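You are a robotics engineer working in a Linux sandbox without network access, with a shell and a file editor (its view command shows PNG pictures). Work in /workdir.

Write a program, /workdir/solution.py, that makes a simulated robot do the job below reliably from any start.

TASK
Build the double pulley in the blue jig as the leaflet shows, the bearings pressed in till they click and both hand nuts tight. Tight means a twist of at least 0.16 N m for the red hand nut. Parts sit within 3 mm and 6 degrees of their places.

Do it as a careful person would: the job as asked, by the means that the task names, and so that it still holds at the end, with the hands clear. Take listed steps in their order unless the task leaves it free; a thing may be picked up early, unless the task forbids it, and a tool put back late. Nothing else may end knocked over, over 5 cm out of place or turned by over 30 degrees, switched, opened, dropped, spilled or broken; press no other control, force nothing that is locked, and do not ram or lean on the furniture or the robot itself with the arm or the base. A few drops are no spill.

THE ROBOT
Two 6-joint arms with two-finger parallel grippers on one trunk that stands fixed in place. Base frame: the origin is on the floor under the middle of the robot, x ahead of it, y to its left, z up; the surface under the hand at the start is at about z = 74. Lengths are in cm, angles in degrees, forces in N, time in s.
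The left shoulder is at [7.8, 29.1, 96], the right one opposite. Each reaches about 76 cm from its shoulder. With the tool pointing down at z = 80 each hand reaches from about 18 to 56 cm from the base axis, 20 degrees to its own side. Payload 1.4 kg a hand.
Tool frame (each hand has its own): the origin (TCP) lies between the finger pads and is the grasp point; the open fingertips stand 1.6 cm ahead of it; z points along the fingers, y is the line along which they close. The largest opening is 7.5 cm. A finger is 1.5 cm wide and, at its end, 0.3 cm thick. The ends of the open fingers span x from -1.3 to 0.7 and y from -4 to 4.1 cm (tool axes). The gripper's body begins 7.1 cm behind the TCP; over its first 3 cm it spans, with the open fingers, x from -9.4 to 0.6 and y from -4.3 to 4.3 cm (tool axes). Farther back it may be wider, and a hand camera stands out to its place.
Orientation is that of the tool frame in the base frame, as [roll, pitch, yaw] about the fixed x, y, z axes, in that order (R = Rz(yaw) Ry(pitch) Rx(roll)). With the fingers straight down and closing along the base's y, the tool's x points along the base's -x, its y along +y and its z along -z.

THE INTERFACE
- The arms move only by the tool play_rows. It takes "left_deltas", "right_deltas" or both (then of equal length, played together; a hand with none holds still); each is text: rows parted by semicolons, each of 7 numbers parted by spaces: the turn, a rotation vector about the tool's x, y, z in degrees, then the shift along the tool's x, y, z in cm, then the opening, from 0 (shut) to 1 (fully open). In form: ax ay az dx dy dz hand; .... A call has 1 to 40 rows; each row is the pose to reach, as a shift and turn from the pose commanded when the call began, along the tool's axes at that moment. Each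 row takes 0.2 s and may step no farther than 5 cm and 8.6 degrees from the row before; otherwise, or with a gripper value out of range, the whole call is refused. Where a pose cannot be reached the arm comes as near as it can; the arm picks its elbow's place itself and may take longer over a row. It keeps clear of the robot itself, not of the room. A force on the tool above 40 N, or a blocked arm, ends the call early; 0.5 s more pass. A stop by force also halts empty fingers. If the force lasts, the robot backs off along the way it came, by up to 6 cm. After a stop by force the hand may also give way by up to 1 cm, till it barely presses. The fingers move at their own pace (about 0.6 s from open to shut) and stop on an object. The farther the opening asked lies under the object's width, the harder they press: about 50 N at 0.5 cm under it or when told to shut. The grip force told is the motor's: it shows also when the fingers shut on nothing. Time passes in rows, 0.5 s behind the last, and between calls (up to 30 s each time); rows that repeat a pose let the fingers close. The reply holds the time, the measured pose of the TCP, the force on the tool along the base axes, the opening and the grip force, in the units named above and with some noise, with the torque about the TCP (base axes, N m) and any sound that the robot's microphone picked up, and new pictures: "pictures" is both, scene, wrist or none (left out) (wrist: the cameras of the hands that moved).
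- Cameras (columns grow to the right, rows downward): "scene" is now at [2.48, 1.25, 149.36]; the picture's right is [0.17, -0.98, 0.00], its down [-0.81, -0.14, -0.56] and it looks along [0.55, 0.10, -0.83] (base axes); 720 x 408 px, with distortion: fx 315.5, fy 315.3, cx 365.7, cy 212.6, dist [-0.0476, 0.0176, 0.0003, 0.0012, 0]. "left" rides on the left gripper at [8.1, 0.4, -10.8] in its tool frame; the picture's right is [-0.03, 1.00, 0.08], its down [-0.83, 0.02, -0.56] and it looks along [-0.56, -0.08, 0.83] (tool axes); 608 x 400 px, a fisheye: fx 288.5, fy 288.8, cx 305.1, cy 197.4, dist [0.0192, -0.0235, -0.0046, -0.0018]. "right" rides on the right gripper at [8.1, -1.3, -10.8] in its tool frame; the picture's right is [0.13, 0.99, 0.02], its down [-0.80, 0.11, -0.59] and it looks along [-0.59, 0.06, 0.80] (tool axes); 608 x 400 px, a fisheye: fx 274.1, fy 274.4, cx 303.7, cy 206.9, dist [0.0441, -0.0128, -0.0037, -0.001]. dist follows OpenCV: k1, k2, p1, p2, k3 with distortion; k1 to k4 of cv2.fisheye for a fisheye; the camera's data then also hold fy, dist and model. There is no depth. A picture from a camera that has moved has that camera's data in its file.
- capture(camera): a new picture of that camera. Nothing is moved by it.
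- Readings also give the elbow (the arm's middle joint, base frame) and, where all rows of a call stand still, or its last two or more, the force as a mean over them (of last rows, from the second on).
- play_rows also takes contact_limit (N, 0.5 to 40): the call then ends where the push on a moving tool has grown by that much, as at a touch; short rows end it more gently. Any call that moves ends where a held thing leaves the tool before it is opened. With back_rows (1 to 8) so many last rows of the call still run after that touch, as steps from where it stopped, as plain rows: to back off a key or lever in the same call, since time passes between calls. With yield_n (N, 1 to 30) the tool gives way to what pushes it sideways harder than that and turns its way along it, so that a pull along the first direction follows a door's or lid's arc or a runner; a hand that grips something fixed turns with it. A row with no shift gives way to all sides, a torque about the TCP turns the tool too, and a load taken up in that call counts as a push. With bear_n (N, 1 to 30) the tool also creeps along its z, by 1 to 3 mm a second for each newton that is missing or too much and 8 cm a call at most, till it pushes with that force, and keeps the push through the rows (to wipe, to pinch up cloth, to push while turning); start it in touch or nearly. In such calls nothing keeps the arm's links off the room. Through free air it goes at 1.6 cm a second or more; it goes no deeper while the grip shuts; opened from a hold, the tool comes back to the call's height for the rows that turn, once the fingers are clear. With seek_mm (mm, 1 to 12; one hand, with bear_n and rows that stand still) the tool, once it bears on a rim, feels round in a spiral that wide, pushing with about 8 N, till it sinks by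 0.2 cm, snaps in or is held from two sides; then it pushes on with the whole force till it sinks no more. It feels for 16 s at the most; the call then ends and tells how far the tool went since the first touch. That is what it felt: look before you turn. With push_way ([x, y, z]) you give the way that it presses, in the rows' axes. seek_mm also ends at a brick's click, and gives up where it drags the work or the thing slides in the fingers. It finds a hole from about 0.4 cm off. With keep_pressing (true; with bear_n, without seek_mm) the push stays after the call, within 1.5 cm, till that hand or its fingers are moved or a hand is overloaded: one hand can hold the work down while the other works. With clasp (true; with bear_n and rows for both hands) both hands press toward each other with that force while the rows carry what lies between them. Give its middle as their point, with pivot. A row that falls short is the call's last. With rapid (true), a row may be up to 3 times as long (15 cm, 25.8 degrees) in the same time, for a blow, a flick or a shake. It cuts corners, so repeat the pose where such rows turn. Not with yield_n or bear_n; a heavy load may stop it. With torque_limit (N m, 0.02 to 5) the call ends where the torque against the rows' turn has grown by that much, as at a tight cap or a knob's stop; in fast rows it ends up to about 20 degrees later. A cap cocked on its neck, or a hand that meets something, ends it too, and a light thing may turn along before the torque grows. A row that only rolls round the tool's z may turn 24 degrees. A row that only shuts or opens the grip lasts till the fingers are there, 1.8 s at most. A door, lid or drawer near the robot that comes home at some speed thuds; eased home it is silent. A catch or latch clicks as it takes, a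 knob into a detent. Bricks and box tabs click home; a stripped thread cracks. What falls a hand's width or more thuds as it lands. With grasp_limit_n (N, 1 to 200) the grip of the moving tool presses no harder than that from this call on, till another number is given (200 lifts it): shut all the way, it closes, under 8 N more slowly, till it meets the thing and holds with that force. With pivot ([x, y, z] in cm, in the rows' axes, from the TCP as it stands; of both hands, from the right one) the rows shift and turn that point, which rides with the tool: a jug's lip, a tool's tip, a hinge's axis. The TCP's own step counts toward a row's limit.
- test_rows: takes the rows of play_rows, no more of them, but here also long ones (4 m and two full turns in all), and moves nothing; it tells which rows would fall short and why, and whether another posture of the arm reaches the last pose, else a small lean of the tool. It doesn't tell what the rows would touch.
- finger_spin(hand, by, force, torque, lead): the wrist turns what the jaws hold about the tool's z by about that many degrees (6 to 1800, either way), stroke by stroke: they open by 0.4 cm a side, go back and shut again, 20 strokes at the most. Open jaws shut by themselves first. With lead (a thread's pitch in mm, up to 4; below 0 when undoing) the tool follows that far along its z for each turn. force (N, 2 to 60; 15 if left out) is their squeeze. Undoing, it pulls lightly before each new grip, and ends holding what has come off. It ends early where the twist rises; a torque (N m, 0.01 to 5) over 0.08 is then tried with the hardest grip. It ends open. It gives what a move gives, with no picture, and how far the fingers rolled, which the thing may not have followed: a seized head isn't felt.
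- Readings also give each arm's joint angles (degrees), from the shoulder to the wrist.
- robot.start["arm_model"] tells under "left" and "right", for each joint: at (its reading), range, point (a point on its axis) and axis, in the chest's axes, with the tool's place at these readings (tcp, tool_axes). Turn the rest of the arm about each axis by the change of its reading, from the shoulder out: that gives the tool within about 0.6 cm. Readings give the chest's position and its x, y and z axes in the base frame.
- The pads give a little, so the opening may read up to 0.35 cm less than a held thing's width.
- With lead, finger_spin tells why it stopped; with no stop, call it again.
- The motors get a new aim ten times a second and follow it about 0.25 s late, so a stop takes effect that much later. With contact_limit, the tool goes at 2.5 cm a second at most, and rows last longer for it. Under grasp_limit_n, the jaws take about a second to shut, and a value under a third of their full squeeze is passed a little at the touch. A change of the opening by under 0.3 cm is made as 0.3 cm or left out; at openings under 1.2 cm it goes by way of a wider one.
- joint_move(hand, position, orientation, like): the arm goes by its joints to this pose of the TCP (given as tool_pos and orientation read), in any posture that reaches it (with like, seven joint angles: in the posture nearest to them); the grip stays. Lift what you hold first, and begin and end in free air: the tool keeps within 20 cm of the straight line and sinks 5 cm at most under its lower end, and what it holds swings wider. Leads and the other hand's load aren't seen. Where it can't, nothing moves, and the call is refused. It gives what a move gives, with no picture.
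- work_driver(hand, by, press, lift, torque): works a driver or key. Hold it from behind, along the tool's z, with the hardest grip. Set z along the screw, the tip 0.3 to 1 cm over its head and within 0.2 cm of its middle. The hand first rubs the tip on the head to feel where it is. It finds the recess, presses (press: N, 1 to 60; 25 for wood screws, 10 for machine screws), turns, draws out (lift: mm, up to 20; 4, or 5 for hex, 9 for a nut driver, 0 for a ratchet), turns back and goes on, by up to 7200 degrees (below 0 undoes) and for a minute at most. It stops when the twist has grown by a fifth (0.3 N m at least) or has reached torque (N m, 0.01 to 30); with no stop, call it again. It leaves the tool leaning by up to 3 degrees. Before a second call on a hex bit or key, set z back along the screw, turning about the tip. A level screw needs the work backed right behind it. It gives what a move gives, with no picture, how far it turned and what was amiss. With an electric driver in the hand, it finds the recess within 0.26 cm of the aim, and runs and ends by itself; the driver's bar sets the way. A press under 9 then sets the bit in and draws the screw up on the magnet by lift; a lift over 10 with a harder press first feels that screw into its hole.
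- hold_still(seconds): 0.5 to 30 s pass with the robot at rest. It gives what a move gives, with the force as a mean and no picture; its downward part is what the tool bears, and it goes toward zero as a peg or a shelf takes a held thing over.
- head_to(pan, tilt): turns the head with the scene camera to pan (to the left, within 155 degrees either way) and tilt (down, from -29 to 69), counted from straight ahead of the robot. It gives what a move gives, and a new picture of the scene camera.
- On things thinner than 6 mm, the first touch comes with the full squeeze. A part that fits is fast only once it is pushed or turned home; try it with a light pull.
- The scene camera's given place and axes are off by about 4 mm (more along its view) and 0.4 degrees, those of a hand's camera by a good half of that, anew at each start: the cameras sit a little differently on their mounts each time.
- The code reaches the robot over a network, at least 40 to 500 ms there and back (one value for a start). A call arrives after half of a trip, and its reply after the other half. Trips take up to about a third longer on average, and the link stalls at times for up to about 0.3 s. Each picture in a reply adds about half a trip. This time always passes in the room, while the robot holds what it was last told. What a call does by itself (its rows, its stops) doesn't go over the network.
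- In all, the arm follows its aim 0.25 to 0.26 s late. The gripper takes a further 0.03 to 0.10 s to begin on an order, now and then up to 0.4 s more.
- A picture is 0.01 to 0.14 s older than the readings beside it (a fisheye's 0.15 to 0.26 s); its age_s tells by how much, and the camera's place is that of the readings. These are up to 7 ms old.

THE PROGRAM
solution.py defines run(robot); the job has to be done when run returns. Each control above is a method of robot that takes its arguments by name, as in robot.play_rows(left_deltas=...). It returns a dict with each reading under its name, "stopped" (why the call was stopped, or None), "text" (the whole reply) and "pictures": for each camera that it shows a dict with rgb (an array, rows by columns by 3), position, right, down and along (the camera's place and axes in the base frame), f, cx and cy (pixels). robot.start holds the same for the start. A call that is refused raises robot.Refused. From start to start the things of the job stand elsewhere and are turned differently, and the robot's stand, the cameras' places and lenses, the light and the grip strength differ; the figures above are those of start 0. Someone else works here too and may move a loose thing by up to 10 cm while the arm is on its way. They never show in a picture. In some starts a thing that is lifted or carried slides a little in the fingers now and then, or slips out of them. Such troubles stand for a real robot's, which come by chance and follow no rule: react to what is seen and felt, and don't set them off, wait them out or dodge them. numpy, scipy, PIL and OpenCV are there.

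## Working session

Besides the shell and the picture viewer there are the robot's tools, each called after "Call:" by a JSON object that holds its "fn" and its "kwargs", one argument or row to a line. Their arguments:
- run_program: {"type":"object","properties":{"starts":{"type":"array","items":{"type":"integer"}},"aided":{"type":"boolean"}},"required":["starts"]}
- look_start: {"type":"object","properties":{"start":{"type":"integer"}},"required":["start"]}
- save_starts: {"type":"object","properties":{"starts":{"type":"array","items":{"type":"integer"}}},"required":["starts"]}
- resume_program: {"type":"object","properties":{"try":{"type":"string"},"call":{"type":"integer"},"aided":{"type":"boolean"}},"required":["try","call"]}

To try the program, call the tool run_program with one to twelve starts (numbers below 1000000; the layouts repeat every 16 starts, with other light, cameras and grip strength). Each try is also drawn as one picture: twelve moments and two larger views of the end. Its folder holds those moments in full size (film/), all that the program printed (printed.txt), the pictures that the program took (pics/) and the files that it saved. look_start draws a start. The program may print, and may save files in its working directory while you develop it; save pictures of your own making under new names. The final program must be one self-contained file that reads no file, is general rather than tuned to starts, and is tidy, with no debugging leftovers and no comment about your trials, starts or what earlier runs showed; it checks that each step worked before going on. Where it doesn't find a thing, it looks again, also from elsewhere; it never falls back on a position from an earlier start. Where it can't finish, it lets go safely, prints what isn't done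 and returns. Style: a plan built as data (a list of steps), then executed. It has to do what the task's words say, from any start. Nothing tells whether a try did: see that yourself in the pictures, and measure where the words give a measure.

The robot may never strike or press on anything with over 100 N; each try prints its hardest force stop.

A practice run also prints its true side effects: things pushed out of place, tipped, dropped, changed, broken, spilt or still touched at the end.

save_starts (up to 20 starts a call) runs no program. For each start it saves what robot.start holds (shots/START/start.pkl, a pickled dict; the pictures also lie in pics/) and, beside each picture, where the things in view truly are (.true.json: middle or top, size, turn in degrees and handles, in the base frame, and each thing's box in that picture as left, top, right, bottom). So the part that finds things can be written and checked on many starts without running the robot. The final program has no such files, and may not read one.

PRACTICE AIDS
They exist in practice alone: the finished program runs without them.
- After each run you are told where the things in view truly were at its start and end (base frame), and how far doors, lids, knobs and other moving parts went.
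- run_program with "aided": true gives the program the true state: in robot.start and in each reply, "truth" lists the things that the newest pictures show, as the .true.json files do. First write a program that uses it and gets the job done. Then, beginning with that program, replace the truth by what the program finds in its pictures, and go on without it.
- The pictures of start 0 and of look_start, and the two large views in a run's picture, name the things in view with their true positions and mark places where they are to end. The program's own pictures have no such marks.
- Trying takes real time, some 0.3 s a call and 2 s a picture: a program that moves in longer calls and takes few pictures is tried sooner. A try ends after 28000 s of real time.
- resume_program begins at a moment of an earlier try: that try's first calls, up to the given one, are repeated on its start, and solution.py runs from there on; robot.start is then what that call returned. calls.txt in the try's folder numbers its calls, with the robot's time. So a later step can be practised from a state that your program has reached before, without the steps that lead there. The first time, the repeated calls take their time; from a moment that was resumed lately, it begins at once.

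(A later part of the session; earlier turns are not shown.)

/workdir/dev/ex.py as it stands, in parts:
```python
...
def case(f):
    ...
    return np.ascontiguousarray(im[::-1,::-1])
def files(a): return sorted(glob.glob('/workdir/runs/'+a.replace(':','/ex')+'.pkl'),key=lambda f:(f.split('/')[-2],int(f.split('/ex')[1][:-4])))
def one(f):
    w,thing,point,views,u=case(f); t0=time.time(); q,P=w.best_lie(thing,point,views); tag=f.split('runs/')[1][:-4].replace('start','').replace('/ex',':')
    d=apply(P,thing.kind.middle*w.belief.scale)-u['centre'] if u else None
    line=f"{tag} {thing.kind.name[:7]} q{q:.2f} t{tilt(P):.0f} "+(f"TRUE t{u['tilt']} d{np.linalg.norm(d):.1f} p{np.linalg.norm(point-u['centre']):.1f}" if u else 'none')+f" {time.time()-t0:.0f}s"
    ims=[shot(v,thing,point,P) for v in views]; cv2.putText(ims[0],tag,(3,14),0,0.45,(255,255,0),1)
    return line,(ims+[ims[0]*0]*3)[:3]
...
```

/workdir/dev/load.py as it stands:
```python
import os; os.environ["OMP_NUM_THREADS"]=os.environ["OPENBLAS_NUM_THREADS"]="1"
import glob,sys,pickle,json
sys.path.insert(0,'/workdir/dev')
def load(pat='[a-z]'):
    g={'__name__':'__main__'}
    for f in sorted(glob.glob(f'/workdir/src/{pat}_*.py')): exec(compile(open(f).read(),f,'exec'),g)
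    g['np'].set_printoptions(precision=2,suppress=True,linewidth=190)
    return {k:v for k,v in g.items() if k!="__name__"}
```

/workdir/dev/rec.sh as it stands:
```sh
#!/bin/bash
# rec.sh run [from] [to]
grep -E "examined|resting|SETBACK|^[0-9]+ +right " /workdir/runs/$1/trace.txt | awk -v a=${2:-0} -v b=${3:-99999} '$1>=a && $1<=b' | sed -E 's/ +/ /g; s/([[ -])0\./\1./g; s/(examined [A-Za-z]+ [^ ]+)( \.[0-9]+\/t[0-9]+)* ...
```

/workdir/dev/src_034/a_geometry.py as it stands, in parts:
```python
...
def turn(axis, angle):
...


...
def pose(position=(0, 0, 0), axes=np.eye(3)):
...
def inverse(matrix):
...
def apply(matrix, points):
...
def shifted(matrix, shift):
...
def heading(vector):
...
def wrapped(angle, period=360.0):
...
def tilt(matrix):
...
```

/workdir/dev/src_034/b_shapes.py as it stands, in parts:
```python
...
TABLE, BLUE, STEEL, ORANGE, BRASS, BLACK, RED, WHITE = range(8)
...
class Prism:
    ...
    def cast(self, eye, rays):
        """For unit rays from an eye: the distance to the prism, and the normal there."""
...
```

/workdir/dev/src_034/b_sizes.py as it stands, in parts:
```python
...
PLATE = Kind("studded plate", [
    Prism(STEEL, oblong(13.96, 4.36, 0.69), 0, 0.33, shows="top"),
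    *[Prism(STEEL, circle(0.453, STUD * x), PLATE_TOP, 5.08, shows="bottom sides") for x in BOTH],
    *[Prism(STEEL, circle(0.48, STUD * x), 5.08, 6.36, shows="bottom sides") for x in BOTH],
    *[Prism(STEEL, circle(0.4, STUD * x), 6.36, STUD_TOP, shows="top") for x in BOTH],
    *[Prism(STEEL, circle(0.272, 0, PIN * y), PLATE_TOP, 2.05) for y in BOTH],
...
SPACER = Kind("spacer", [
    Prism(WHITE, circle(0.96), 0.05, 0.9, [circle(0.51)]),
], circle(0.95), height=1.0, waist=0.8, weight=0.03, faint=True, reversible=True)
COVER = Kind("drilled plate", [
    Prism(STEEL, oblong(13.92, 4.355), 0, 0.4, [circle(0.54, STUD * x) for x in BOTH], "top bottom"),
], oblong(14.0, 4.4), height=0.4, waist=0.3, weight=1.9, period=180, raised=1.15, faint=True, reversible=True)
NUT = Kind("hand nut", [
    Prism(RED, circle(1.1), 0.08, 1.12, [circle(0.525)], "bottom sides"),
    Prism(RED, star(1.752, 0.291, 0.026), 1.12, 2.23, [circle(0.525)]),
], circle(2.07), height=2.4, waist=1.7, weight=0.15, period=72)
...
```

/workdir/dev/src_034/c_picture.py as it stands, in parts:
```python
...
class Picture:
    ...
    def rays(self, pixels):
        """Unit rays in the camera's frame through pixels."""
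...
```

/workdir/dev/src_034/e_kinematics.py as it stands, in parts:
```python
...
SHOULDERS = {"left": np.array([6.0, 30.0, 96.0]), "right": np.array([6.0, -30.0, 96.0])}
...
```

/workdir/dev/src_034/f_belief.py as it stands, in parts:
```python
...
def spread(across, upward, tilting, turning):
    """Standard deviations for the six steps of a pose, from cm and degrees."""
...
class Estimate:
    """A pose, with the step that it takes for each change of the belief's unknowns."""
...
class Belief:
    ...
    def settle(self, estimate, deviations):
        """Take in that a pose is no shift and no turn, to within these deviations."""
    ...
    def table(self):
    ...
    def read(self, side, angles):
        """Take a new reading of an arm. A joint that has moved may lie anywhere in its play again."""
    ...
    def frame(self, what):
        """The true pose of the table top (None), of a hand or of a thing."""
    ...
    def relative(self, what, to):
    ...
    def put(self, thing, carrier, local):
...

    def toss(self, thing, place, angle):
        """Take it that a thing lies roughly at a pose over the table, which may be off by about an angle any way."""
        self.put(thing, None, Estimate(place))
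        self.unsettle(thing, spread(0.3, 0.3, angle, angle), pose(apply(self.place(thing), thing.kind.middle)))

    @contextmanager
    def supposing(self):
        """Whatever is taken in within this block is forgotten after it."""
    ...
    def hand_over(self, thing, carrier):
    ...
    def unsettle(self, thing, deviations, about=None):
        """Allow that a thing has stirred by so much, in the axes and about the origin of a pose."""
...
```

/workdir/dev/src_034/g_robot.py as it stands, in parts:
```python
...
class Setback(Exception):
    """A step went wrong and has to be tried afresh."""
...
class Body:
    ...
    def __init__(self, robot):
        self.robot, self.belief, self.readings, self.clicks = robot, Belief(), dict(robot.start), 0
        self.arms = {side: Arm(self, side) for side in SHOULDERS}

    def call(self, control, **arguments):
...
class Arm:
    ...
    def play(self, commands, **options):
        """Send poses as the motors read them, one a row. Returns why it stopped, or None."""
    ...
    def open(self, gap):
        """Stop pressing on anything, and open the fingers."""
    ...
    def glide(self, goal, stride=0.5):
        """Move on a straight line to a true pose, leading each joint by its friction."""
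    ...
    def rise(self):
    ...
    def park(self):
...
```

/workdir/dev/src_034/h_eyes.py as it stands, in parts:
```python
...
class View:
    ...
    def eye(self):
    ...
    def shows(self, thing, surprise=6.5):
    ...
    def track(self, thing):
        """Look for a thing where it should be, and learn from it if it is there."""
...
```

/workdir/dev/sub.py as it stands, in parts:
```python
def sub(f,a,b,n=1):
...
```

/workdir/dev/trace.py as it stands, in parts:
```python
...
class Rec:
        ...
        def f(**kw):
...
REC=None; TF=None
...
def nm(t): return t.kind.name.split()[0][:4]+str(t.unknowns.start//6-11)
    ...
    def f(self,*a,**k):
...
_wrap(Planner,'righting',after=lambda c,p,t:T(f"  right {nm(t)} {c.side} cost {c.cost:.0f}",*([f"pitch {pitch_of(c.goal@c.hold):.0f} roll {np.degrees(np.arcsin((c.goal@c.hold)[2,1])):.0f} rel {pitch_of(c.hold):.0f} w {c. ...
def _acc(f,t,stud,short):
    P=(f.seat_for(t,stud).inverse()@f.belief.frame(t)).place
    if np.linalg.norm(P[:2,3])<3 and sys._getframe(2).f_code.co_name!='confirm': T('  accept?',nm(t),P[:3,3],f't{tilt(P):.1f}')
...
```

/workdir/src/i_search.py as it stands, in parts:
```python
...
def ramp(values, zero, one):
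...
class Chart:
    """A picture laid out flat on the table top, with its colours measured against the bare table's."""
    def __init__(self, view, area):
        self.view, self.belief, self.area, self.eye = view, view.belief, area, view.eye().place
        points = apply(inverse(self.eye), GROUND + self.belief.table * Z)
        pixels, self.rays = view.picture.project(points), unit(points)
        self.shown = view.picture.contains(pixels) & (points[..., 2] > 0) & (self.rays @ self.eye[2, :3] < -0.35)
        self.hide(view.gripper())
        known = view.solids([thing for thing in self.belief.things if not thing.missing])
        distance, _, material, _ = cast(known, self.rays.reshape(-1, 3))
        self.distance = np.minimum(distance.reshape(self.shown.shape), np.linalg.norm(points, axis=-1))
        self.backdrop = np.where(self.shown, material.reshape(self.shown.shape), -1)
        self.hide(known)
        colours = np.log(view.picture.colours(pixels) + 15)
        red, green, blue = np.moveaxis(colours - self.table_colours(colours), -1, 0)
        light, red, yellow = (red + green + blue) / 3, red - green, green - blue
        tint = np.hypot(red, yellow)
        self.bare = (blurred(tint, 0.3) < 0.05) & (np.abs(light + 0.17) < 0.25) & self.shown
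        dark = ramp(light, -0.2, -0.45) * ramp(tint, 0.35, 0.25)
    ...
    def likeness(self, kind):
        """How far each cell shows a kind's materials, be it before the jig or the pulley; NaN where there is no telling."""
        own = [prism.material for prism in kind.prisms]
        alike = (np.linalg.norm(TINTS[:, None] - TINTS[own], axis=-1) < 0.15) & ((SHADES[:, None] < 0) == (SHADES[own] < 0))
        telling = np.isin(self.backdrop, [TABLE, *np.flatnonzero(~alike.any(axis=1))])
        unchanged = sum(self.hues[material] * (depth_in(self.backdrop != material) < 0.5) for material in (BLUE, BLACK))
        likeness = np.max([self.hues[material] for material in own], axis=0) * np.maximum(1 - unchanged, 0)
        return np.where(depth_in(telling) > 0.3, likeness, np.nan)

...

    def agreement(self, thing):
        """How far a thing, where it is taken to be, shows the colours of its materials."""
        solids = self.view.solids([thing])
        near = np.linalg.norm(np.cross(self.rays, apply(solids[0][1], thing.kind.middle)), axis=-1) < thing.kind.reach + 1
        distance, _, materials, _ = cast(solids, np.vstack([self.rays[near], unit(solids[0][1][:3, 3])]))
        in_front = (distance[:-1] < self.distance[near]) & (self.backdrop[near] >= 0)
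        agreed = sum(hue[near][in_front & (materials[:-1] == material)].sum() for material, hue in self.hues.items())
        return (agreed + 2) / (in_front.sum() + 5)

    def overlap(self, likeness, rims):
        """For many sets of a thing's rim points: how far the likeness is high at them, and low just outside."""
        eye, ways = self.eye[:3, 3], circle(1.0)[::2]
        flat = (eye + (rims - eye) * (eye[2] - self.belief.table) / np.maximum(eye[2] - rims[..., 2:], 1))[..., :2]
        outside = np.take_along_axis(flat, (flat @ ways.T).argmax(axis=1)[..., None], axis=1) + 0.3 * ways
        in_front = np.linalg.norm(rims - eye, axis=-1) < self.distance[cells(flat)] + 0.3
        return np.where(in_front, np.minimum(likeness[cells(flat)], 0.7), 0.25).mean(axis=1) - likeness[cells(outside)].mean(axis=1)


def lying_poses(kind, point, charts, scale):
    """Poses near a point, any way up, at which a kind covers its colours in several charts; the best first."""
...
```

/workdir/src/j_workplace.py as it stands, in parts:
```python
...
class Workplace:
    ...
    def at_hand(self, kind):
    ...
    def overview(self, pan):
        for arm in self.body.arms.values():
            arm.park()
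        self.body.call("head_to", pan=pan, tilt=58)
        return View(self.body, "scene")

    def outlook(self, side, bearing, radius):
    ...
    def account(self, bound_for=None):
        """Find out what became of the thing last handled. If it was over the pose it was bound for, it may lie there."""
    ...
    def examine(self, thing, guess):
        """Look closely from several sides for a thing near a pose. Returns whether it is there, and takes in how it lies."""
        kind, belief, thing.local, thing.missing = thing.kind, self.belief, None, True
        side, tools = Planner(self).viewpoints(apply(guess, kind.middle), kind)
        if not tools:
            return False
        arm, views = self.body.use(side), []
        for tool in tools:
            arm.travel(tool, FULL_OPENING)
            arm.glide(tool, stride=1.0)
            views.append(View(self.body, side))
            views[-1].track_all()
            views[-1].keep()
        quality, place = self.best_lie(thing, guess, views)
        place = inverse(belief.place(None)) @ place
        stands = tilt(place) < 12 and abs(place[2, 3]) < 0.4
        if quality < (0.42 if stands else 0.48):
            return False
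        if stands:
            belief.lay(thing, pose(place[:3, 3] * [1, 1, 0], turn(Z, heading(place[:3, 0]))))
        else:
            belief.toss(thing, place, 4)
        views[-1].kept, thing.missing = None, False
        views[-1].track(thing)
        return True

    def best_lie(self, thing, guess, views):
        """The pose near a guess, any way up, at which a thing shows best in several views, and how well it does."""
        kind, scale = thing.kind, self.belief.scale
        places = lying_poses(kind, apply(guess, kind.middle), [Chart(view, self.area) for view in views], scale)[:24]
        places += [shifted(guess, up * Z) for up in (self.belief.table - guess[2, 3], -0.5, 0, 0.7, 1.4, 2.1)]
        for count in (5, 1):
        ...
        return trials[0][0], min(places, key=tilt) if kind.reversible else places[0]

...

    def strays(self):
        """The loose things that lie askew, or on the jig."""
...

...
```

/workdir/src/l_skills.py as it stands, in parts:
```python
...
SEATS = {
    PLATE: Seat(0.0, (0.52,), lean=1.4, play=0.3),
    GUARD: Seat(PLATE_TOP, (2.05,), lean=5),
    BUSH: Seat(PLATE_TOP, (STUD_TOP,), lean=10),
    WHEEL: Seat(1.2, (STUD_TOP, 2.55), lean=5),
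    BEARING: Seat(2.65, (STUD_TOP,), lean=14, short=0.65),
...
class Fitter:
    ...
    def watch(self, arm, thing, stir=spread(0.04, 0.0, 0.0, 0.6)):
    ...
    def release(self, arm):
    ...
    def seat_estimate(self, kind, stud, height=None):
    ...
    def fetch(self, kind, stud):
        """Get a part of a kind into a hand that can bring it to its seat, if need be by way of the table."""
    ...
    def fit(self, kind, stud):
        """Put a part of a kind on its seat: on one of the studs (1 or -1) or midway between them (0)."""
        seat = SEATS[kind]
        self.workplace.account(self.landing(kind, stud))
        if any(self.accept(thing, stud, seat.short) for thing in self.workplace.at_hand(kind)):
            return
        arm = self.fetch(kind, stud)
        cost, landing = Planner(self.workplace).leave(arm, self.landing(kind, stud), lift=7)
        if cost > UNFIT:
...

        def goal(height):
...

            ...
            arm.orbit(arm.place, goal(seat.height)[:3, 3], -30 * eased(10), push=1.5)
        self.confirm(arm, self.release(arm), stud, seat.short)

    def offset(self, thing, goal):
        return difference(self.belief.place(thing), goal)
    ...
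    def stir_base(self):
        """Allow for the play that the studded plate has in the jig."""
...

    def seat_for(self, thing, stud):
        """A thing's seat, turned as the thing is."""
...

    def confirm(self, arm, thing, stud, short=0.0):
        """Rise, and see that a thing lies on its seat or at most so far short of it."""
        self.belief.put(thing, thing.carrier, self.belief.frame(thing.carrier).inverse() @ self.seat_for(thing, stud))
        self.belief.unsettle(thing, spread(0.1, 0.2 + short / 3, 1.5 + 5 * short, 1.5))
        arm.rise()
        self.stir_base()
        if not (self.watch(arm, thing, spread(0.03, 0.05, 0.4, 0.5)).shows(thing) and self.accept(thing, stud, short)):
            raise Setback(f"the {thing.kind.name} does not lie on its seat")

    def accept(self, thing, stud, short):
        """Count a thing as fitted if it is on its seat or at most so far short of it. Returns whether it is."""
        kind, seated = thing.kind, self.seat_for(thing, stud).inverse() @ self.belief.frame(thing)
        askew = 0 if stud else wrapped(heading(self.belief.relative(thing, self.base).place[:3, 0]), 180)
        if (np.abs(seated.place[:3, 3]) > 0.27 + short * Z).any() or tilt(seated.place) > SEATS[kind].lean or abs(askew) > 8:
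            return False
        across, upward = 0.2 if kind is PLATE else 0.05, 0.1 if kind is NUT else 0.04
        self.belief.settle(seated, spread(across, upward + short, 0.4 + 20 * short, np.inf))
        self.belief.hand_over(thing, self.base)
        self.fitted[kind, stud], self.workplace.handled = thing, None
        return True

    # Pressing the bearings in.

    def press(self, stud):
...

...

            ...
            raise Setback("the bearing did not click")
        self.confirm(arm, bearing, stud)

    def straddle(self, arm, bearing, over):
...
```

```bash
cd /workdir/dev && python3 - <<'EOF'
from sub import sub
W='src/j_workplace.py'; L='src/l_skills.py'; I='src/i_search.py'; G='src/g_robot.py'
s=open('/workdir/'+I).read()
a=s.index('    def agreement(self'); b=s.index('    def overlap(self')
open('/workdir/'+I,'w').write(s[:a]+'''    def agreement(self, thing):
        """How far a thing shows its own colour where it is taken to be."""
        solids, material = self.view.solids([thing]), thing.kind.prisms[-1].material
        aside = np.linalg.norm(np.cross(self.rays, apply(solids[0][1], thing.kind.middle)), axis=-1)
        near = aside < aside.min() + thing.kind.reach + 1
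        distance, _, materials, _ = cast(solids, self.rays[near])
        shown = (materials == material) & (distance * self.belief.scale < self.distance[near]) & (self.backdrop[near] >= 0)
        return (self.hues[material][near][shown].sum() + 2) / (shown.sum() + 4)

'''+s[b:])
sub(I,"np.minimum(distance.reshape(self.shown.shape), np.linalg","np.minimum(distance.reshape(self.shown.shape) * self.belief.scale, np.linalg")
s=open('/workdir/'+W).read()
a=s.index('    def best_lie(self'); b=s.index('    def strays(self')
open('/workdir/'+W,'w').write(s[:a]+'''    def best_lie(self, thing, guess, charts):
        """The pose near a guess, any way up, at which a thing shows best in several charts, and how well it does."""
        kind, scale = thing.kind, self.belief.scale
        places = lying_poses(kind, apply(guess, kind.middle), charts, scale)[:24]
        places += [shifted(guess, up * Z) for up in (self.belief.table - guess[2, 3], -0.5, 0, 0.7, 1.4, 2.1)]
        for count in (5, 1):
            trials = sorted((self.trial(thing, place, charts) for place in places), key=lambda trial: -trial[0])[:count]
            places = [place @ over for _, place in trials for over in (np.eye(4), pose(kind.height * scale * Z, turn(X, 180)))]
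        return trials[0][0], min(places, key=tilt) if kind.reversible else places[0]

    def trial(self, thing, place, charts):
        """How well a thing shows in several charts once it is fitted near a pose, and its fitted pose."""
        with self.belief.supposing():
            self.belief.toss(thing, inverse(self.belief.place(None)) @ place, 20 / (1 + thing.kind.reach / 2))
            for chart in charts:
                self.belief.unsettle(thing, spread(0.12, 0.08, 0.3, 0.3))
                chart.view.track(thing)
            place, sightings = self.belief.place(thing), [chart.view.seen[thing] for chart in charts if chart.view.seen[thing]]
            edges = sum(seen.quality * seen.count for seen in sightings) / (sum(seen.count for seen in sightings) + 40)
            colour = np.mean([chart.agreement(thing) for chart in charts])
            sunk = self.belief.table - apply(place, thing.kind.rims * self.belief.scale)[:, 2].min()
            return edges * ramp(colour, -0.3, 0.55) * ramp(sunk, 1.0, 0.3), place

'''+s[b:])
sub(W,"self.best_lie(thing, guess, views)","self.best_lie(thing, guess, [Chart(view, self.area) for view in views])")
sub(G,'''        self.arms = {side: Arm(self, side) for side in SHOULDERS}
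''','''        self.arms, self.in_use = {side: Arm(self, side) for side in SHOULDERS}, None
''')
sub(G,'''                arm.park()
        return self.arms[side]
''','''                arm.park()
        self.in_use = self.arms[side]
        return self.in_use
''')
sub(L,'''        seat = SEATS[kind]
        self.workplace.account(self.landing(kind, stud))
        if any(self.accept(thing, stud, seat.short) for thing in self.workplace.at_hand(kind)):
            return
        arm = self.fetch(kind, stud)
''','''        if self.fell_into_place(kind, stud):
            return
        arm, seat = self.fetch(kind, stud), SEATS[kind]
''')
sub(L,'''        self.confirm(arm, self.release(arm), stud, seat.short)

''','''        if not self.confirm(arm, self.release(arm), stud, seat.short):
            raise Setback(f"the {kind.name} does not lie on its seat")

    def fell_into_place(self, kind, stud):
        """Whether a part that was lost over its seat has come to lie on it."""
        landing, seat = self.landing(kind, stud), SEATS[kind]
        self.workplace.account(landing)
        for thing in self.workplace.at_hand(kind):
            off = inverse(landing) @ self.belief.place(thing)
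            askew = 0 if stud else abs(wrapped(heading(off[:3, 0]), 180))
            if np.abs(off[:3, 3]).max() < 0.5 + seat.short / 2 and tilt(off) < seat.lean + 2 and askew < 8:
                return self.confirm(self.body.in_use, thing, stud, seat.short)
        return False

''')
s=open('/workdir/'+L).read()
a=s.index('    def seat_for(self'); b=s.index('    # Pressing the bearings in.')
open('/workdir/'+L,'w').write(s[:a]+'''    def confirm(self, arm, thing, stud, short=0.0):
        """Rise and see whether a thing lies on its seat, or at most so far short of it. If so, it counts as fitted."""
        kind, belief = thing.kind, self.belief
        turned = Estimate(pose(axes=turn(Z, heading(belief.relative(thing, self.base).place[:3, 0]))))
        belief.put(thing, thing.carrier, belief.frame(thing.carrier).inverse() @ self.seat_estimate(kind, stud) @ turned)
        belief.unsettle(thing, spread(0.1, 0.2 + short / 3, 1.5 + 5 * short, 1.5))
        arm.rise()
        self.stir_base()
        shown = self.watch(arm, thing, spread(0.03, 0.05, 0.4, 0.5)).shows(thing)
        seated = (self.seat_estimate(kind, stud) @ turned).inverse() @ belief.frame(thing)
        if not shown or (np.abs(seated.place[:3, 3]) > 0.27 + short * Z).any() or tilt(seated.place) > SEATS[kind].lean:
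            return False
        across, upward = 0.2 if kind is PLATE else 0.05, 0.1 if kind is NUT else 0.04
        belief.settle(seated, spread(across, upward + short, 0.4 + 20 * short, np.inf))
        belief.hand_over(thing, self.base)
        self.fitted[kind, stud], self.workplace.handled = thing, None
        return True

'''+s[b:])
sub(L,'''        self.confirm(arm, bearing, stud)
''','''        if not self.confirm(arm, bearing, stud):
            raise Setback("the bearing does not lie on its seat")
''')
s=open('/workdir/dev/trace.py').read(); s=s[:s.index('def _acc(')]; open('/workdir/dev/trace.py','w').write(s)
sub('dev/ex.py',"q,P=w.best_lie(thing,point,views)","q,P=w.best_lie(thing,pose(point-thing.kind.middle),[Chart(v,w.area) for v in views])")
EOF
cat > p_slip2.py <<'EOF'


# drop the chosen kinds once each just over their seats, a little off
_en=Fitter.enter; DROPS=[]
def enter(f,a,goal,mouth,depth):
    rs=np.random.default_rng(int(abs(f.belief.scale)*1e6)+REC.n)
    if a.held.kind in KINDS and a.held.kind not in DROPS:
        DROPS.append(a.held.kind)
        a.glide(shifted(goal(mouth+rs.uniform(.3,2.5)),rs.normal(size=3)*[.3,.3,0])@inverse(a.load))
        a.gap=min(a.opening+1.5,7.5); a.play([a.command]*3); a.glide(shifted(a.place,3*Z),1.0); a.gap=0; a.play([a.command]*3)
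        raise Setback('test drop '+nm(a.held))
    _en(f,a,goal,mouth,depth)
Fitter.enter=enter
_bp=build_plan
def build_plan(): return [s for s in _bp() if 'tight' not in s.text]
KINDS=(SPACER,COVER,NUT)
EOF
./build.sh dev/p_slip2.py
```

```text
2287 solution.py
```

Call:
{"fn": "run_program", "kwargs": {
  "starts": [22,25,19,20],
  "aided": true
}}

```text
start 22: the program ran to its end; ended at 1332 s after 608 calls; force stops 0; side effects: none; picture: runs/036_start22/film.png
truly, at the start (base frame, cm): studded side plate middle [54.4, 37.3, 76.4], turned -11.0 degrees; orange cable guard middle [33.5, 27.4, 75.3], turned -29.0 degrees; drilled side plate middle [51.9, -21.8, 74.6], turned -65.0 degrees; brass bush middle [46.6, 24.7, 74.3], turned -55.0 degrees; black pulley wheel middle [37.9, 35.9, 74.3], turned -4.0 degrees; white spacer middle [45.1, 19.1, 73.7], turned 48.0 degrees; brass bush middle [31.6, 13.5, 74.3], turned 45.0 degrees; black pulley wheel middle [39.2, -21.2, 74.3], turned 107.0 degrees; white spacer middle [36.7, -9.8, 73.7], turned -110.0 degrees; ball bearing middle [53.0, 8.3, 73.7], turned -149.0 degrees; red hand nut middle [32.4, -31.2, 74.4], turned -173.0 degrees; ball bearing middle [30.9, 8.6, 73.7], turned -105.0 degrees; red hand nut middle [33.0, 0.2, 74.4], turned 67.0 degrees; plate rest middle [52.2, -22.2, 73.8], turned -92.0 degrees
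truly, at the end (base frame, cm): studded side plate middle [45.6, 4.7, 78.3], turned -89.0 degrees; orange cable guard middle [45.7, 4.6, 77.6], turned -89.0 degrees; drilled side plate middle [45.6, 4.6, 79.9], turned 90.0 degrees; black pulley wheel middle [45.6, 9.1, 77.4], turned -67.0 degrees; black pulley wheel middle [45.7, 0.2, 77.4], turned 158.0 degrees; red hand nut middle [45.6, 0.3, 82.2], turned 134.0 degrees; red hand nut middle [45.6, 9.2, 82.2], turned 62.0 degrees
To put the first spacer on: test drop spac7.
To lay the drilled plate on: test drop dril3.
To put the first hand nut on: test drop hand8.
The pulley is built.

start 25: the program ran to its end; ended at 2502 s after 933 calls; force stops 0; side effects: none; picture: runs/036_start25/film.png
truly, at the start (base frame, cm): studded side plate middle [52.0, 30.8, 77.1], turned -97.0 degrees; orange cable guard middle [37.4, 19.7, 76.0], turned 158.0 degrees; drilled side plate middle [52.3, -17.6, 75.4], turned 67.0 degrees; brass bush middle [62.4, -11.5, 75.0], turned 118.0 degrees; black pulley wheel middle [34.2, 45.5, 75.0], turned 124.0 degrees; white spacer middle [62.1, 12.8, 74.4], turned -29.0 degrees; brass bush middle [39.9, 28.1, 75.0], turned 126.0 degrees; black pulley wheel middle [44.4, -28.3, 75.0], turned -54.0 degrees; white spacer middle [31.0, -11.7, 74.4], turned -6.0 degrees; ball bearing middle [60.5, 7.3, 74.4], turned -84.0 degrees; red hand nut middle [33.0, 31.4, 75.1], turned -13.0 degrees; ball bearing middle [33.3, -24.6, 74.4], turned -165.0 degrees; red hand nut middle [31.0, 9.7, 75.1], turned -86.0 degrees; plate rest middle [52.8, -17.6, 74.6], turned -122.0 degrees
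truly, at the end (base frame, cm): studded side plate middle [52.1, 9.4, 79.1], turned -89.0 degrees; orange cable guard middle [52.0, 9.4, 78.3], turned 90.0 degrees; drilled side plate middle [52.0, 9.4, 80.6], turned 91.0 degrees; black pulley wheel middle [51.9, 13.9, 78.2], turned 36.0 degrees; black pulley wheel middle [52.2, 4.9, 78.2], turned -6.0 degrees; red hand nut middle [52.0, 4.8, 82.9], turned -154.0 degrees; red hand nut middle [51.8, 13.8, 82.9], turned -153.0 degrees
To put the first spacer on: test drop spac7.
To put the second spacer on: the spacer does not show between the fingers.
To put the second spacer on: the left arm was stopped: out of reach.
To lay the drilled plate on: the drilled plate does not show between the fingers.
To lay the drilled plate on: test drop dril3.
To put the first hand nut on: test drop hand8.
To put the first hand nut on: no hand nut is to be seen.
The pulley is built.

start 19: the program ran to its end; ended at 3360 s after 1230 calls; force stops 0; side effects: none; picture: runs/036_start19/film.png
truly, at the start (base frame, cm): studded side plate middle [65.0, -10.1, 77.8], turned -63.0 degrees; orange cable guard middle [36.4, 13.8, 76.7], turned -152.0 degrees; drilled side plate middle [64.2, -33.1, 76.0], turned 95.0 degrees; brass bush middle [50.3, 13.5, 75.7], turned 149.0 degrees; black pulley wheel middle [53.3, -27.6, 75.7], turned 138.0 degrees; white spacer middle [38.5, 0.4, 75.1], turned -28.0 degrees; brass bush middle [47.0, 8.6, 75.7], turned 109.0 degrees; black pulley wheel middle [49.2, -36.7, 75.7], turned 53.0 degrees; white spacer middle [35.8, -20.0, 75.1], turned -123.0 degrees; ball bearing middle [33.7, 23.0, 75.1], turned -160.0 degrees; red hand nut middle [46.5, 22.5, 75.8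], turned -73.0 degrees; ball bearing middle [44.4, -8.5, 75.1], turned 109.0 degrees; red hand nut middle [39.4, -24.6, 75.8], turned 55.0 degrees
truly, at the end (base frame, cm): studded side plate middle [52.8, -8.5, 79.8], turned -89.0 degrees; orange cable guard middle [52.9, -8.5, 79.0], turned 92.0 degrees; drilled side plate middle [51.0, -8.7, 83.2], turned -89.0 degrees; black pulley wheel middle [52.8, -4.0, 78.9], turned -160.0 degrees; white spacer middle [52.9, -13.1, 80.6], turned -68.0 degrees; black pulley wheel middle [52.9, -13.0, 78.9], turned 135.0 degrees; ball bearing middle [52.9, -13.0, 79.7], turned 177.0 degrees; red hand nut middle [46.5, 22.5, 75.8], turned -73.0 degrees; ball bearing middle [52.8, -4.0, 79.7], turned 119.0 degrees; red hand nut middle [39.4, -24.6, 75.8], turned 55.0 degrees; yellow weight plate middle [39.4, 72.8, 78.3], turned 1.0 degrees; slotted plate holder middle [39.3, 83.8, 75.9], turned -89.0 degrees
To put the first spacer on: test drop spac7.
To put the second spacer on: the spacer is not where it was.
To lay the drilled plate on: test drop dril3.
To lay the drilled plate on: no hand can get at the fallen drilled plate.
To lay the drilled plate on: the fingers shut to 0.3 cm, which does not suit the drilled plate.
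To lay the drilled plate on: no drilled plate is to be seen.
To lay the drilled plate on: no drilled plate is to be seen.
To lay the drilled plate on: no drilled plate is to be seen.
To lay the drilled plate on: no drilled plate is to be seen.
Not done: lay the drilled plate on; put the first hand nut on; put the second hand nut on.

start 20: the program ran to its end; ended at 1109 s after 545 calls; force stops 0; side effects: none; picture: runs/036_start20/film.png
truly, at the start (base frame, cm): studded side plate middle [57.5, -10.4, 77.8], turned -157.0 degrees; orange cable guard middle [28.6, -48.7, 76.6], turned -94.0 degrees; drilled side plate middle [44.6, -58.3, 76.1], turned 61.0 degrees; brass bush middle [41.5, -26.6, 75.6], turned 88.0 degrees; black pulley wheel middle [70.6, -26.2, 75.7], turned -55.0 degrees; white spacer middle [42.9, -19.9, 75.1], turned -172.0 degrees; brass bush middle [61.2, -49.7, 75.6], turned 160.0 degrees; black pulley wheel middle [35.8, -45.3, 75.7], turned 123.0 degrees; white spacer middle [47.4, -64.3, 75.1], turned 46.0 degrees; ball bearing middle [49.3, 2.1, 75.1], turned -145.0 degrees; red hand nut middle [30.8, -38.1, 75.8], turned -118.0 degrees; ball bearing middle [41.8, -37.3, 75.1], turned -121.0 degrees; red hand nut middle [62.3, -36.2, 75.8], turned -101.0 degrees; plate rest middle [44.2, -58.4, 75.2], turned -99.0 degrees
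truly, at the end (base frame, cm): studded side plate middle [50.5, -38.1, 79.7], turned -122.0 degrees; orange cable guard middle [50.5, -38.0, 79.0], turned -121.0 degrees; drilled side plate middle [49.2, -13.0, 74.8], turned 75.0 degrees; brass bush middle [48.1, -42.0, 78.0], turned 53.0 degrees; black pulley wheel middle [52.9, -34.2, 78.8], turned -17.0 degrees; white spacer middle [48.2, -42.0, 80.6], turned 136.0 degrees; brass bush middle [52.9, -34.2, 78.0], turned -168.0 degrees; black pulley wheel middle [48.1, -42.0, 78.8], turned 179.0 degrees; white spacer middle [52.9, -34.2, 80.6], turned 84.0 degrees; ball bearing middle [48.1, -42.0, 79.6], turned 159.0 degrees; red hand nut middle [30.8, -38.1, 75.8], turned -118.0 degrees; ball bearing middle [52.9, -34.2, 79.6], turned -96.0 degrees; red hand nut middle [62.3, -36.2, 75.8], turned -101.0 degrees; plate rest middle [44.1, -58.4, 75.2], turned -99.0 degrees
To lay the studded plate in the jig: the right arm was stopped: stopped in row 16 (right hand): the held thing left the tool; the commanded pose is now the measured one.
To put the first spacer on: test drop spac7.
To lay the drilled plate on: test drop dril3.
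To lay the drilled plate on: the right arm was stopped: stopped in row 6 (right hand): the held thing left the tool; the commanded pose is now the measured one.
To lay the drilled plate on: no hand can get at the drilled plate.
To lay the drilled plate on: no hand can get at the drilled plate.
To lay the drilled plate on: no hand can get at the drilled plate.
To lay the drilled plate on: no hand can get at the drilled plate.
To lay the drilled plate on: no hand can get at the drilled plate.
Not done: lay the drilled plate on; put the first hand nut on; put the second hand nut on.
```

```bash
cd /workdir/dev; for r in 22 25 20; do echo == $r; ./rec.sh 036_start$r | grep -v "examined False .[012]" | head -36; done; echo == 19; ./rec.sh 036_start19 0 800 | grep -v "examined False .[01]" | head -24
```

```text
== 22
297 SETBACK test drop spac7
323 examined True .69/t179 [41.77 12.98 1.92] t2 T[-.9 -.3 .0] t0
323 right spac7 left cost 1 pitch 17 roll -2 rel 16 w 1.78
334 resting [34.01 6.51 73.31] t1 pitch 14
355 examined True .74/t179 [33.97 6.46 .00] t0 T[-.9 -.3 .1] t0
425 SETBACK test drop dril3
450 examined True .67/t0 [34.83 4.76 .00] t0 T[-.9 -.3 .0] t180
490 SETBACK test drop hand8
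513 examined True .58/t55 [55.74 15.63 .80] t55 T[-1.1 -.4 .1] t55
513 right hand8 left cost 6 pitch 23 roll 0 rel -32 w 3.9
534 resting [33.99 .51 73.44] t1 pitch -32
555 examined True .67/t0 [34.15 .61 .00] t0 T[-.9 -.6 .2] t0
== 25
291 SETBACK test drop spac7
303 examined False .33/t166
317 examined True .71/t178 [39.51 8.09 .00] t0 T[-.1 -.5 .1] t0
346 SETBACK the spacer does not show between the fingers
360 examined False .42/t175
429 examined False .32/t164
565 SETBACK the left arm was stopped: out of reach
580 examined True .54/t177 [60.51 4.25 .00] t0 T[.1 -.5 .2] t0
616 SETBACK the drilled plate does not show between the fingers
628 examined True .65/t179 [52.22 -17.99 1.17] t2 T[-.1 -.4 .2] t0
645 SETBACK test drop dril3
657 examined True .66/t1 [51.94 9.07 6.64] t1 T[-.1 -.3 .4] t0
677 SETBACK test drop hand8
700 examined False .47/t59
781 SETBACK no hand nut is to be seen
795 examined False .47/t59
845 examined True .48/t59 [51.00 29.38 .93] t52 T[.2 -.4 .4] t55
845 right hand8 left cost 4 pitch 4 roll 2 rel 56 w 3.9
856 resting [38.43 .56 74.28] t5 pitch 51
878 examined True .66/t1 [39.03 -.06 .00] t0 T[.1 -.4 .4] t0
== 20
34 SETBACK the right arm was stopped: stopped in row 16 (right hand): the held thing left the tool; the comman
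46 examined True .72/t9 [49.80 -38.12 2.37] t9 T[-.5 -.3 -.1] t9
46 right stud1 right cost 0 pitch 15 roll -0 rel 24 w .9
60 resting [52.00 -11.51 74.53] t0 pitch 25
79 examined True .70/t1 [52.21 -11.27 .00] t0 T[-.2 -.1 -.1] t0
363 SETBACK test drop spac7
375 examined True .65/t1 [47.67 -42.19 5.60] t3 T[-.5 -.2 .7] t0
422 SETBACK test drop dril3
432 examined True .63/t1 [50.23 -37.88 8.31] t1 T[-.5 -.2 .6] t0
432 right dril3 right cost 2 pitch -4 roll -1 rel -4 w 4.32
443 SETBACK the right arm was stopped: stopped in row 6 (right hand): the held thing left the tool; the comman
454 examined True .62/t1 [50.41 -37.86 8.36] t1 T[-.4 -.2 .7] t0
454 right dril3 right cost 3 pitch -4 roll 1 rel -4 w 4.32
466 resting [49.00 -13.00 75.21] t0 pitch -4
487 examined True .75/t180 [48.88 -13.01 .00] t0 T[-.3 -.0 .6] t0
487 SETBACK no hand can get at the drilled plate
501 examined True .75/t180 [48.94 -13.10 .00] t0 T[-.3 -.1 .6] t0
501 SETBACK no hand can get at the drilled plate
515 examined True .75/t180 [48.86 -12.95 .00] t0 T[-.3 .0 .6] t0
515 SETBACK no hand can get at the drilled plate
529 examined True .75/t180 [48.91 -13.09 .00] t0 T[-.3 -.1 .6] t0
529 SETBACK no hand can get at the drilled plate
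543 examined True .75/t0 [48.96 -13.14 .00] t0 T[-.2 -.1 .6] t0
543 SETBACK no hand can get at the drilled plate
== 19
329 SETBACK test drop spac7
341 examined True .76/t179 [54.49 -6.60 5.33] t1 T[.1 -.1 .5] t180
341 right spac7 right cost 3 pitch 28 roll -1 rel 28 w 1.78
352 resting [37.00 -5.50 75.00] t0 pitch 28
373 examined True .74/t179 [37.14 -5.42 .00] t0 
400 SETBACK the spacer is not where it was
443 SETBACK test drop dril3
453 examined True .74/t137 [52.30 -8.73 7.84] t43 T[-.0 -.1 .3] t43
453 right dril3 left cost 94 pitch 15 roll 43 rel 16 w 4.32
453 SETBACK no hand can get at the fallen drilled plate
462 examined True .68/t174 [52.64 -8.43 6.46] t8 T[.4 .2 -1.0] t43
462 right dril3 right cost 5 pitch 12 roll -8 rel 12 w 4.32
472 SETBACK the fingers shut to .3 cm, which does not suit the drilled plate
482 examined False .48/t172
524 examined False .46/t140
536 examined False .22/t109
549 examined False .35/t83
627 examined False .43/t68
636 examined False .29/t133
648 examined False .29/t51
670 SETBACK no drilled plate is to be seen
682 examined False .41/t136
691 examined False .21/t0
704 examined False .31/t32
```

```bash
cd /workdir/dev && python3 ex.py 036_start19:453 036_start19:462 036_start19:482 036_start25:360 036_start25:700 036_start25:580; awk '$1>=338 && $1<=348 || $1>=608 && $1<=617' ../runs/036_start25/trace.txt | cut -c1-150; grep -h "examined False ." ../runs/036_*/trace.txt | awk '{print $4}' | sort -r | head -24 | tr '\n' ' '; grep -h "out of reach" ../runs/036_*/trace.txt | cut -c1-200 | head -2
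```

```text
036_19:453 drilled q0.74 t43 TRUE t43 d0.4 p1.0 12s
036_19:462 drilled q0.30 t30 TRUE t43 d1.3 p1.0 12s
036_19:482 drilled q0.34 t72 TRUE t90 d2.4 p2.2 12s
036_25:360 spacer q0.41 t5 TRUE t0 d0.7 p0.7 5s
036_25:700 hand nu q0.48 t59 TRUE t55 d0.7 p1.3 13s
036_25:580 spacer q0.54 t3 TRUE t0 d0.5 p0.5 5s
339   slide_do l spac7 q0.61/2.1/64  base[4.49 -0.06 3.85] y-119.7 t15.5 pinch[-0.28 -0.06 1.19] op1.73 F2 TRUE d[-0.1 -0.5 0.1] t4
342   confirm  l spac7 q0.82/2.0/78  base[4.57 0.01 3.70] y-119.6 t1.9 pinch[-0.21 -0.28 6.47] op3.52 F-1 TRUE d[-0.1 -0.5 0.2] t0
342 STEP put the second spacer on cpu 82 scale 0.984
342  take spac12 left cost 3.3 pitch 30 roll 0 at [61.55 12.46] q [-15  71  46  38   8  12] to [51.81 3.75] [-34  79  11  96 -30 -98]
344   take     l spac12 q0.77/1.5/86  base[3.26 -10.23 -2.03] y-92.7 t0.4 pinch[-0.58 -0.62 12.38] op3.52 F-0 TRUE d[-0.0 -0.6 0.2] t0
346   close_in l spac12 q0.07/0.8/116 NO base[3.24 -10.24 -2.03] y-92.8 t0.4 pinch[-0.15 0.10 2.67] op3.52 F-2 TRUE d[1.6 7.5 0.2] t0
346 SETBACK the spacer does not show between the fingers
608   slide_do l spac12 q0.45/1.9/102  base[-4.65 0.22 3.61] y-19.3 t1.9 pinch[0.25 0.11 1.17] op1.70 F1 TRUE d[-0.0 -0.6 0.1] t8 !whee5:0.44/7 !jig0:
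611   confirm  l spac12 q0.82/0.6/94  base[-4.61 -0.06 3.61] y-19.1 t0.8 pinch[0.02 -0.05 6.99] op3.52 F0 TRUE d[0.1 -0.5 0.3] t0 !dril3:0.21/3
611 STEP lay the drilled plate on cpu 223 scale 0.984
611  take dril3 right cost 47.1 pitch 15 roll 0 at [53.24 -18.50] q [ 14  57  70  42 -12 -49] to [37.31 -17.68] [  22   35  114   40  -12 -127]
614   take     r dril3 q0.56/3.4/222  base[-26.51 0.00 -1.99] y-23.8 t0.3 pinch[-0.72 -1.13 12.59] op5.70 F-1 TRUE d[0.3 0.4 -1.0] t0 !whee10:0.36/2
616   close_in r dril3 q0.28/2.2/205 NO base[-26.50 -0.00 -1.99] y-23.8 t0.3 pinch[0.11 0.09 2.47] op5.70 F-0 TRUE d[0.3 0.4 -1.0] t0
616 SETBACK the drilled plate does not show between the fingers
0.48/t172 0.47/t59 0.47/t59 0.46/t140 0.45/t43 0.43/t70 0.43/t68 0.43/t109 0.42/t71 0.42/t175 0.41/t136 0.38/t90 0.37/t88 0.37/t78 0.36/t93 0.36/t103 0.35/t83 0.34/t85 0.34/t111 0.33/t166 0.32/t164 0.31/t32 0.30/t89 0.30/t133 565    >> play_rows None ["left hand out of reach, approached as far as the arm can: row 13 (row 13: the arm would meet the robot's body; short by 0.1 cm and 5.0 degrees)"]
565 SETBACK the left arm was stopped: out of reach
```

View /workdir/dev/v0.png

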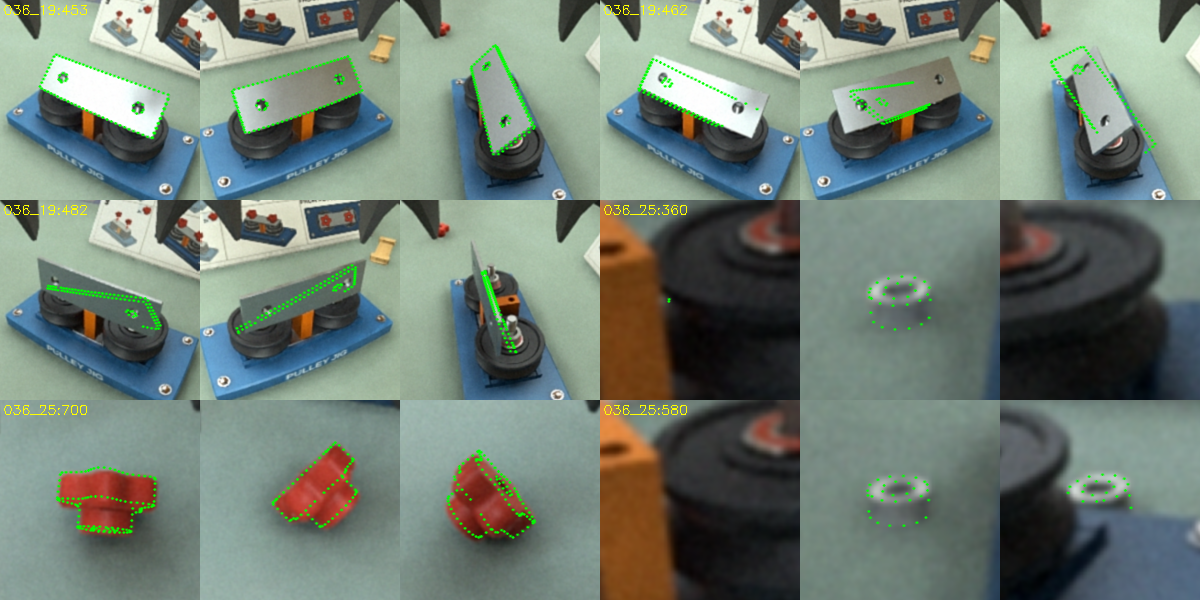

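```bash
cd /workdir/dev && cat > ex4.py <<'EOF'
from ex import *
w,thing,point,views,u=case('/workdir/runs/036_start19/ex462.pkl'); b=w.belief; charts=[Chart(v,w.area) for v in views]
plate=b.things[1]; G=b.place(plate)@pose(4.65*b.scale*Z)
for up in (-.5,0,.7,1.4,2.1):
    P=shifted(G,up*Z)
    for k in range(3):
        q,P=w.trial(thing,P,charts); print(up,f'{q:.2f} t{tilt(P):.0f}',[f'{v.seen[thing].quality:.2f}/{v.seen[thing].surprise:.1f}/{v.seen[thing].count}' for v in views if v.seen[thing]])
for n in (453,462,482):
    w,thing,point,views,u=case(f'/workdir/runs/036_start19/ex{n}.pkl'); charts=[Chart(v,w.area) for v in views]
    L=lying_poses(thing.kind,point,charts,w.belief.scale)
    print(n,[f"{min(tilt(P),180-tilt(P)):.0f}/{np.linalg.norm(apply(P,thing.kind.middle)-u['centre']):.1f}" for P in L[:24]])
EOF
python3 ex4.py | tr -d "',"; cat ex2.py | head -30; grep -n "def pitch_of" -A4 ../src/*.py
```

```text
-0.5 0.46 t4 [0.44/2.3/202 0.35/1.8/207 0.67/6.4/231]
-0.5 0.42 t19 [0.59/7.8/208 0.41/6.5/182 0.32/3.5/164]
-0.5 0.39 t17 [0.28/2.5/118 0.22/1.5/95 0.67/3.4/169]
0 0.43 t14 [0.41/5.4/201 0.32/3.0/197 0.73/5.0/157]
0 0.38 t33 [0.42/4.0/162 0.47/5.8/174 0.34/2.8/224]
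0 0.75 t43 [0.88/6.3/199 0.82/2.2/202 0.70/1.1/255]
0.7 0.60 t5 [0.65/8.9/208 0.55/7.4/213 0.71/2.4/226]
0.7 0.62 t8 [0.63/7.9/206 0.62/7.6/215 0.73/1.0/221]
0.7 0.64 t9 [0.72/8.1/207 0.58/6.6/200 0.75/0.3/215]
1.4 0.63 t3 [0.70/8.9/227 0.61/8.4/242 0.71/4.0/225]
1.4 0.67 t7 [0.78/8.8/210 0.60/7.5/214 0.74/1.3/221]
1.4 0.49 t29 [0.68/7.9/200 0.55/6.2/194 0.35/4.3/231]
2.1 0.34 t2 [0.36/1.7/257 0.26/2.3/258 0.47/6.3/256]
2.1 0.61 t6 [0.74/9.3/244 0.62/9.3/241 0.56/2.5/242]
2.1 0.73 t12 [0.89/8.1/244 0.81/8.3/233 0.60/2.1/243]
453 [50/0.6 46/0.4 66/1.2 48/1.3 41/1.7 51/3.3 88/2.1 43/0.7 46/1.3 46/1.9 46/2.0 42/3.4 81/2.8 71/2.5 43/2.5 66/1.4 45/2.2 47/3.5 87/3.3 78/2.5 81/1.8 71/2.2 74/2.1 45/0.5]
462 [49/1.3 45/0.4 65/1.7 53/3.3 53/0.5 82/3.2 73/2.2 79/2.1 50/2.1 87/2.2 67/2.7 45/3.3 48/3.7 43/3.4 67/2.5 55/1.4 88/2.7 43/1.9 42/2.5 88/3.1 80/2.2 45/0.7 44/2.0 68/2.1]
482 [46/2.9 47/3.0 45/3.1 47/2.6 63/3.2 54/3.1 58/1.2 60/0.9 46/2.6 64/3.8 59/2.7 89/2.9 43/2.3 51/1.0 73/5.5 49/4.2 60/3.6 51/3.6 61/3.8 62/3.2 56/3.5 67/2.1 78/3.7 79/4.2]
from ex import *
import cue
ims=[]
for f in [f for a in sys.argv[1:] for f in files(a)]:
    w,thing,point,views,u=case(f); ch=[Chart(v,w.area) for v in views]
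    ims+=[cue.show(c,thing.kind,point) for c in ch]
    print([int(tilt(P)) for P in lying_poses(thing.kind,point,ch,w.belief.scale)][:50])
ov.grid(ims,6)
../src/e_kinematics.py:17:def pitch_of(tools):
../src/e_kinematics.py-18-    return np.degrees(np.arctan2(-tools[..., 2, 0], -tools[..., 2, 2]))
../src/e_kinematics.py-19-
../src/e_kinematics.py-20-
../src/e_kinematics.py-21-def link_frames(side, angles):
```

```bash
cd /workdir/dev && python3 - <<'EOF'
from sub import sub
W='src/j_workplace.py'; L='src/l_skills.py'; I='src/i_search.py'; G='src/g_robot.py'; B='src/f_belief.py'; P='src/k_planner.py'
sub(B,'''    def toss(self, thing, place, angle):
        """Take it that a thing lies roughly at a pose over the table, which may be off by about an angle any way."""
        self.put(thing, None, Estimate(place))
        self.unsettle(thing, spread(0.3, 0.3, angle, angle), pose(apply(self.place(thing), thing.kind.middle)))
''','''    def toss(self, thing, place, angle):
        """Take it that a thing lies roughly at a pose over the table. A small one may be turned by about an angle any way."""
        self.put(thing, None, Estimate(place))
        radii = np.linalg.norm(np.cross(thing.kind.rims - thing.kind.middle, np.eye(3)[:, None]), axis=-1).max(axis=1)
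        self.unsettle(thing, np.r_[0.3, 0.3, 0.3, np.radians(angle) / (1 + radii / 2)], self.place(thing) @ pose(thing.kind.middle))
''')
sub(W,"@ place, 20 / (1 + thing.kind.reach / 2))","@ place, 22)")
sub(W,"belief.toss(thing, place, 4)","belief.toss(thing, place, 8)")
sub(W,'''            edges = sum(seen.quality * seen.count for seen in sightings) / (sum(seen.count for seen in sightings) + 40)
''','''            matched = sum(seen.quality * seen.count * ramp(seen.surprise, 11, 4) for seen in sightings)
            edges = matched / (sum(seen.count for seen in sightings) + 40)
''')
sub(I,'''        telling = np.isin(self.backdrop, [TABLE, *np.flatnonzero(~alike.any(axis=1))])
''','''        telling = np.where(self.backdrop == TABLE, self.area, np.isin(self.backdrop, np.flatnonzero(~alike.any(axis=1))))
''')
sub(W,"for count in (5, 1):","for count in (8, 4, 1):")
EOF
python3 ex4.py | tr -d "'," | tail -3; python3 ex.py 036_start19:{453,462,482,524,627} 035_start17:766 035_start20:601 035_start22:593 035_start25:702 036_start20:432 036_start22:450
```

```text
453 [66/1.2 53/1.5 48/1.3 81/2.2 69/2.1 88/2.2 88/2.1 44/2.0 46/1.3 44/3.5 80/2.3 49/3.6 46/2.0 81/2.8 43/2.5 68/1.3 81/1.5 75/3.5 47/3.5 87/3.3 45/1.1 78/2.5 71/2.2 45/0.5]
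462 [65/1.7 45/2.2 53/0.5 59/1.6 64/2.0 49/3.7 77/0.8 82/2.0 84/2.7 82/3.2 44/3.4 50/2.1 87/2.2 79/2.3 43/3.4 42/2.5 81/2.1 88/3.1 74/2.1 76/2.1 80/2.3 90/3.5 67/2.4 71/2.8]
482 [47/3.0 47/2.6 63/3.2 47/4.8 65/3.3 58/1.2 46/2.6 59/2.7 56/3.3 57/4.8 39/1.2 46/2.6 71/3.7 51/1.0 46/3.1 89/2.9 67/2.1 78/3.7 61/3.4 42/2.7 56/3.6 60/3.9 35/7.9 42/1.6]
036_19:453 drilled q0.74 t43 TRUE t43 d0.4 p1.0 17s
036_19:462 drilled q0.75 t43 TRUE t43 d0.5 p1.0 19s
036_19:482 drilled q0.48 t88 TRUE t90 d1.8 p2.2 20s
036_19:524 drilled q0.46 t88 TRUE t90 d1.7 p2.6 19s
036_19:627 drilled q0.15 t0 none 14s
035_17:766 drilled q0.65 t1 TRUE t0 d0.5 p0.5 16s
035_20:601 drilled q0.30 t60 TRUE t0 d1.6 p0.9 16s
035_22:593 drilled q0.65 t1 TRUE t0 d0.8 p0.7 17s
035_25:702 drilled q0.67 t1 TRUE t0 d0.7 p0.7 14s
036_20:432 drilled q0.48 t35 TRUE t0 d1.3 p1.4 16s
036_22:450 drilled q0.08 t13 TRUE t180 d1.1 p1.3 16s
```

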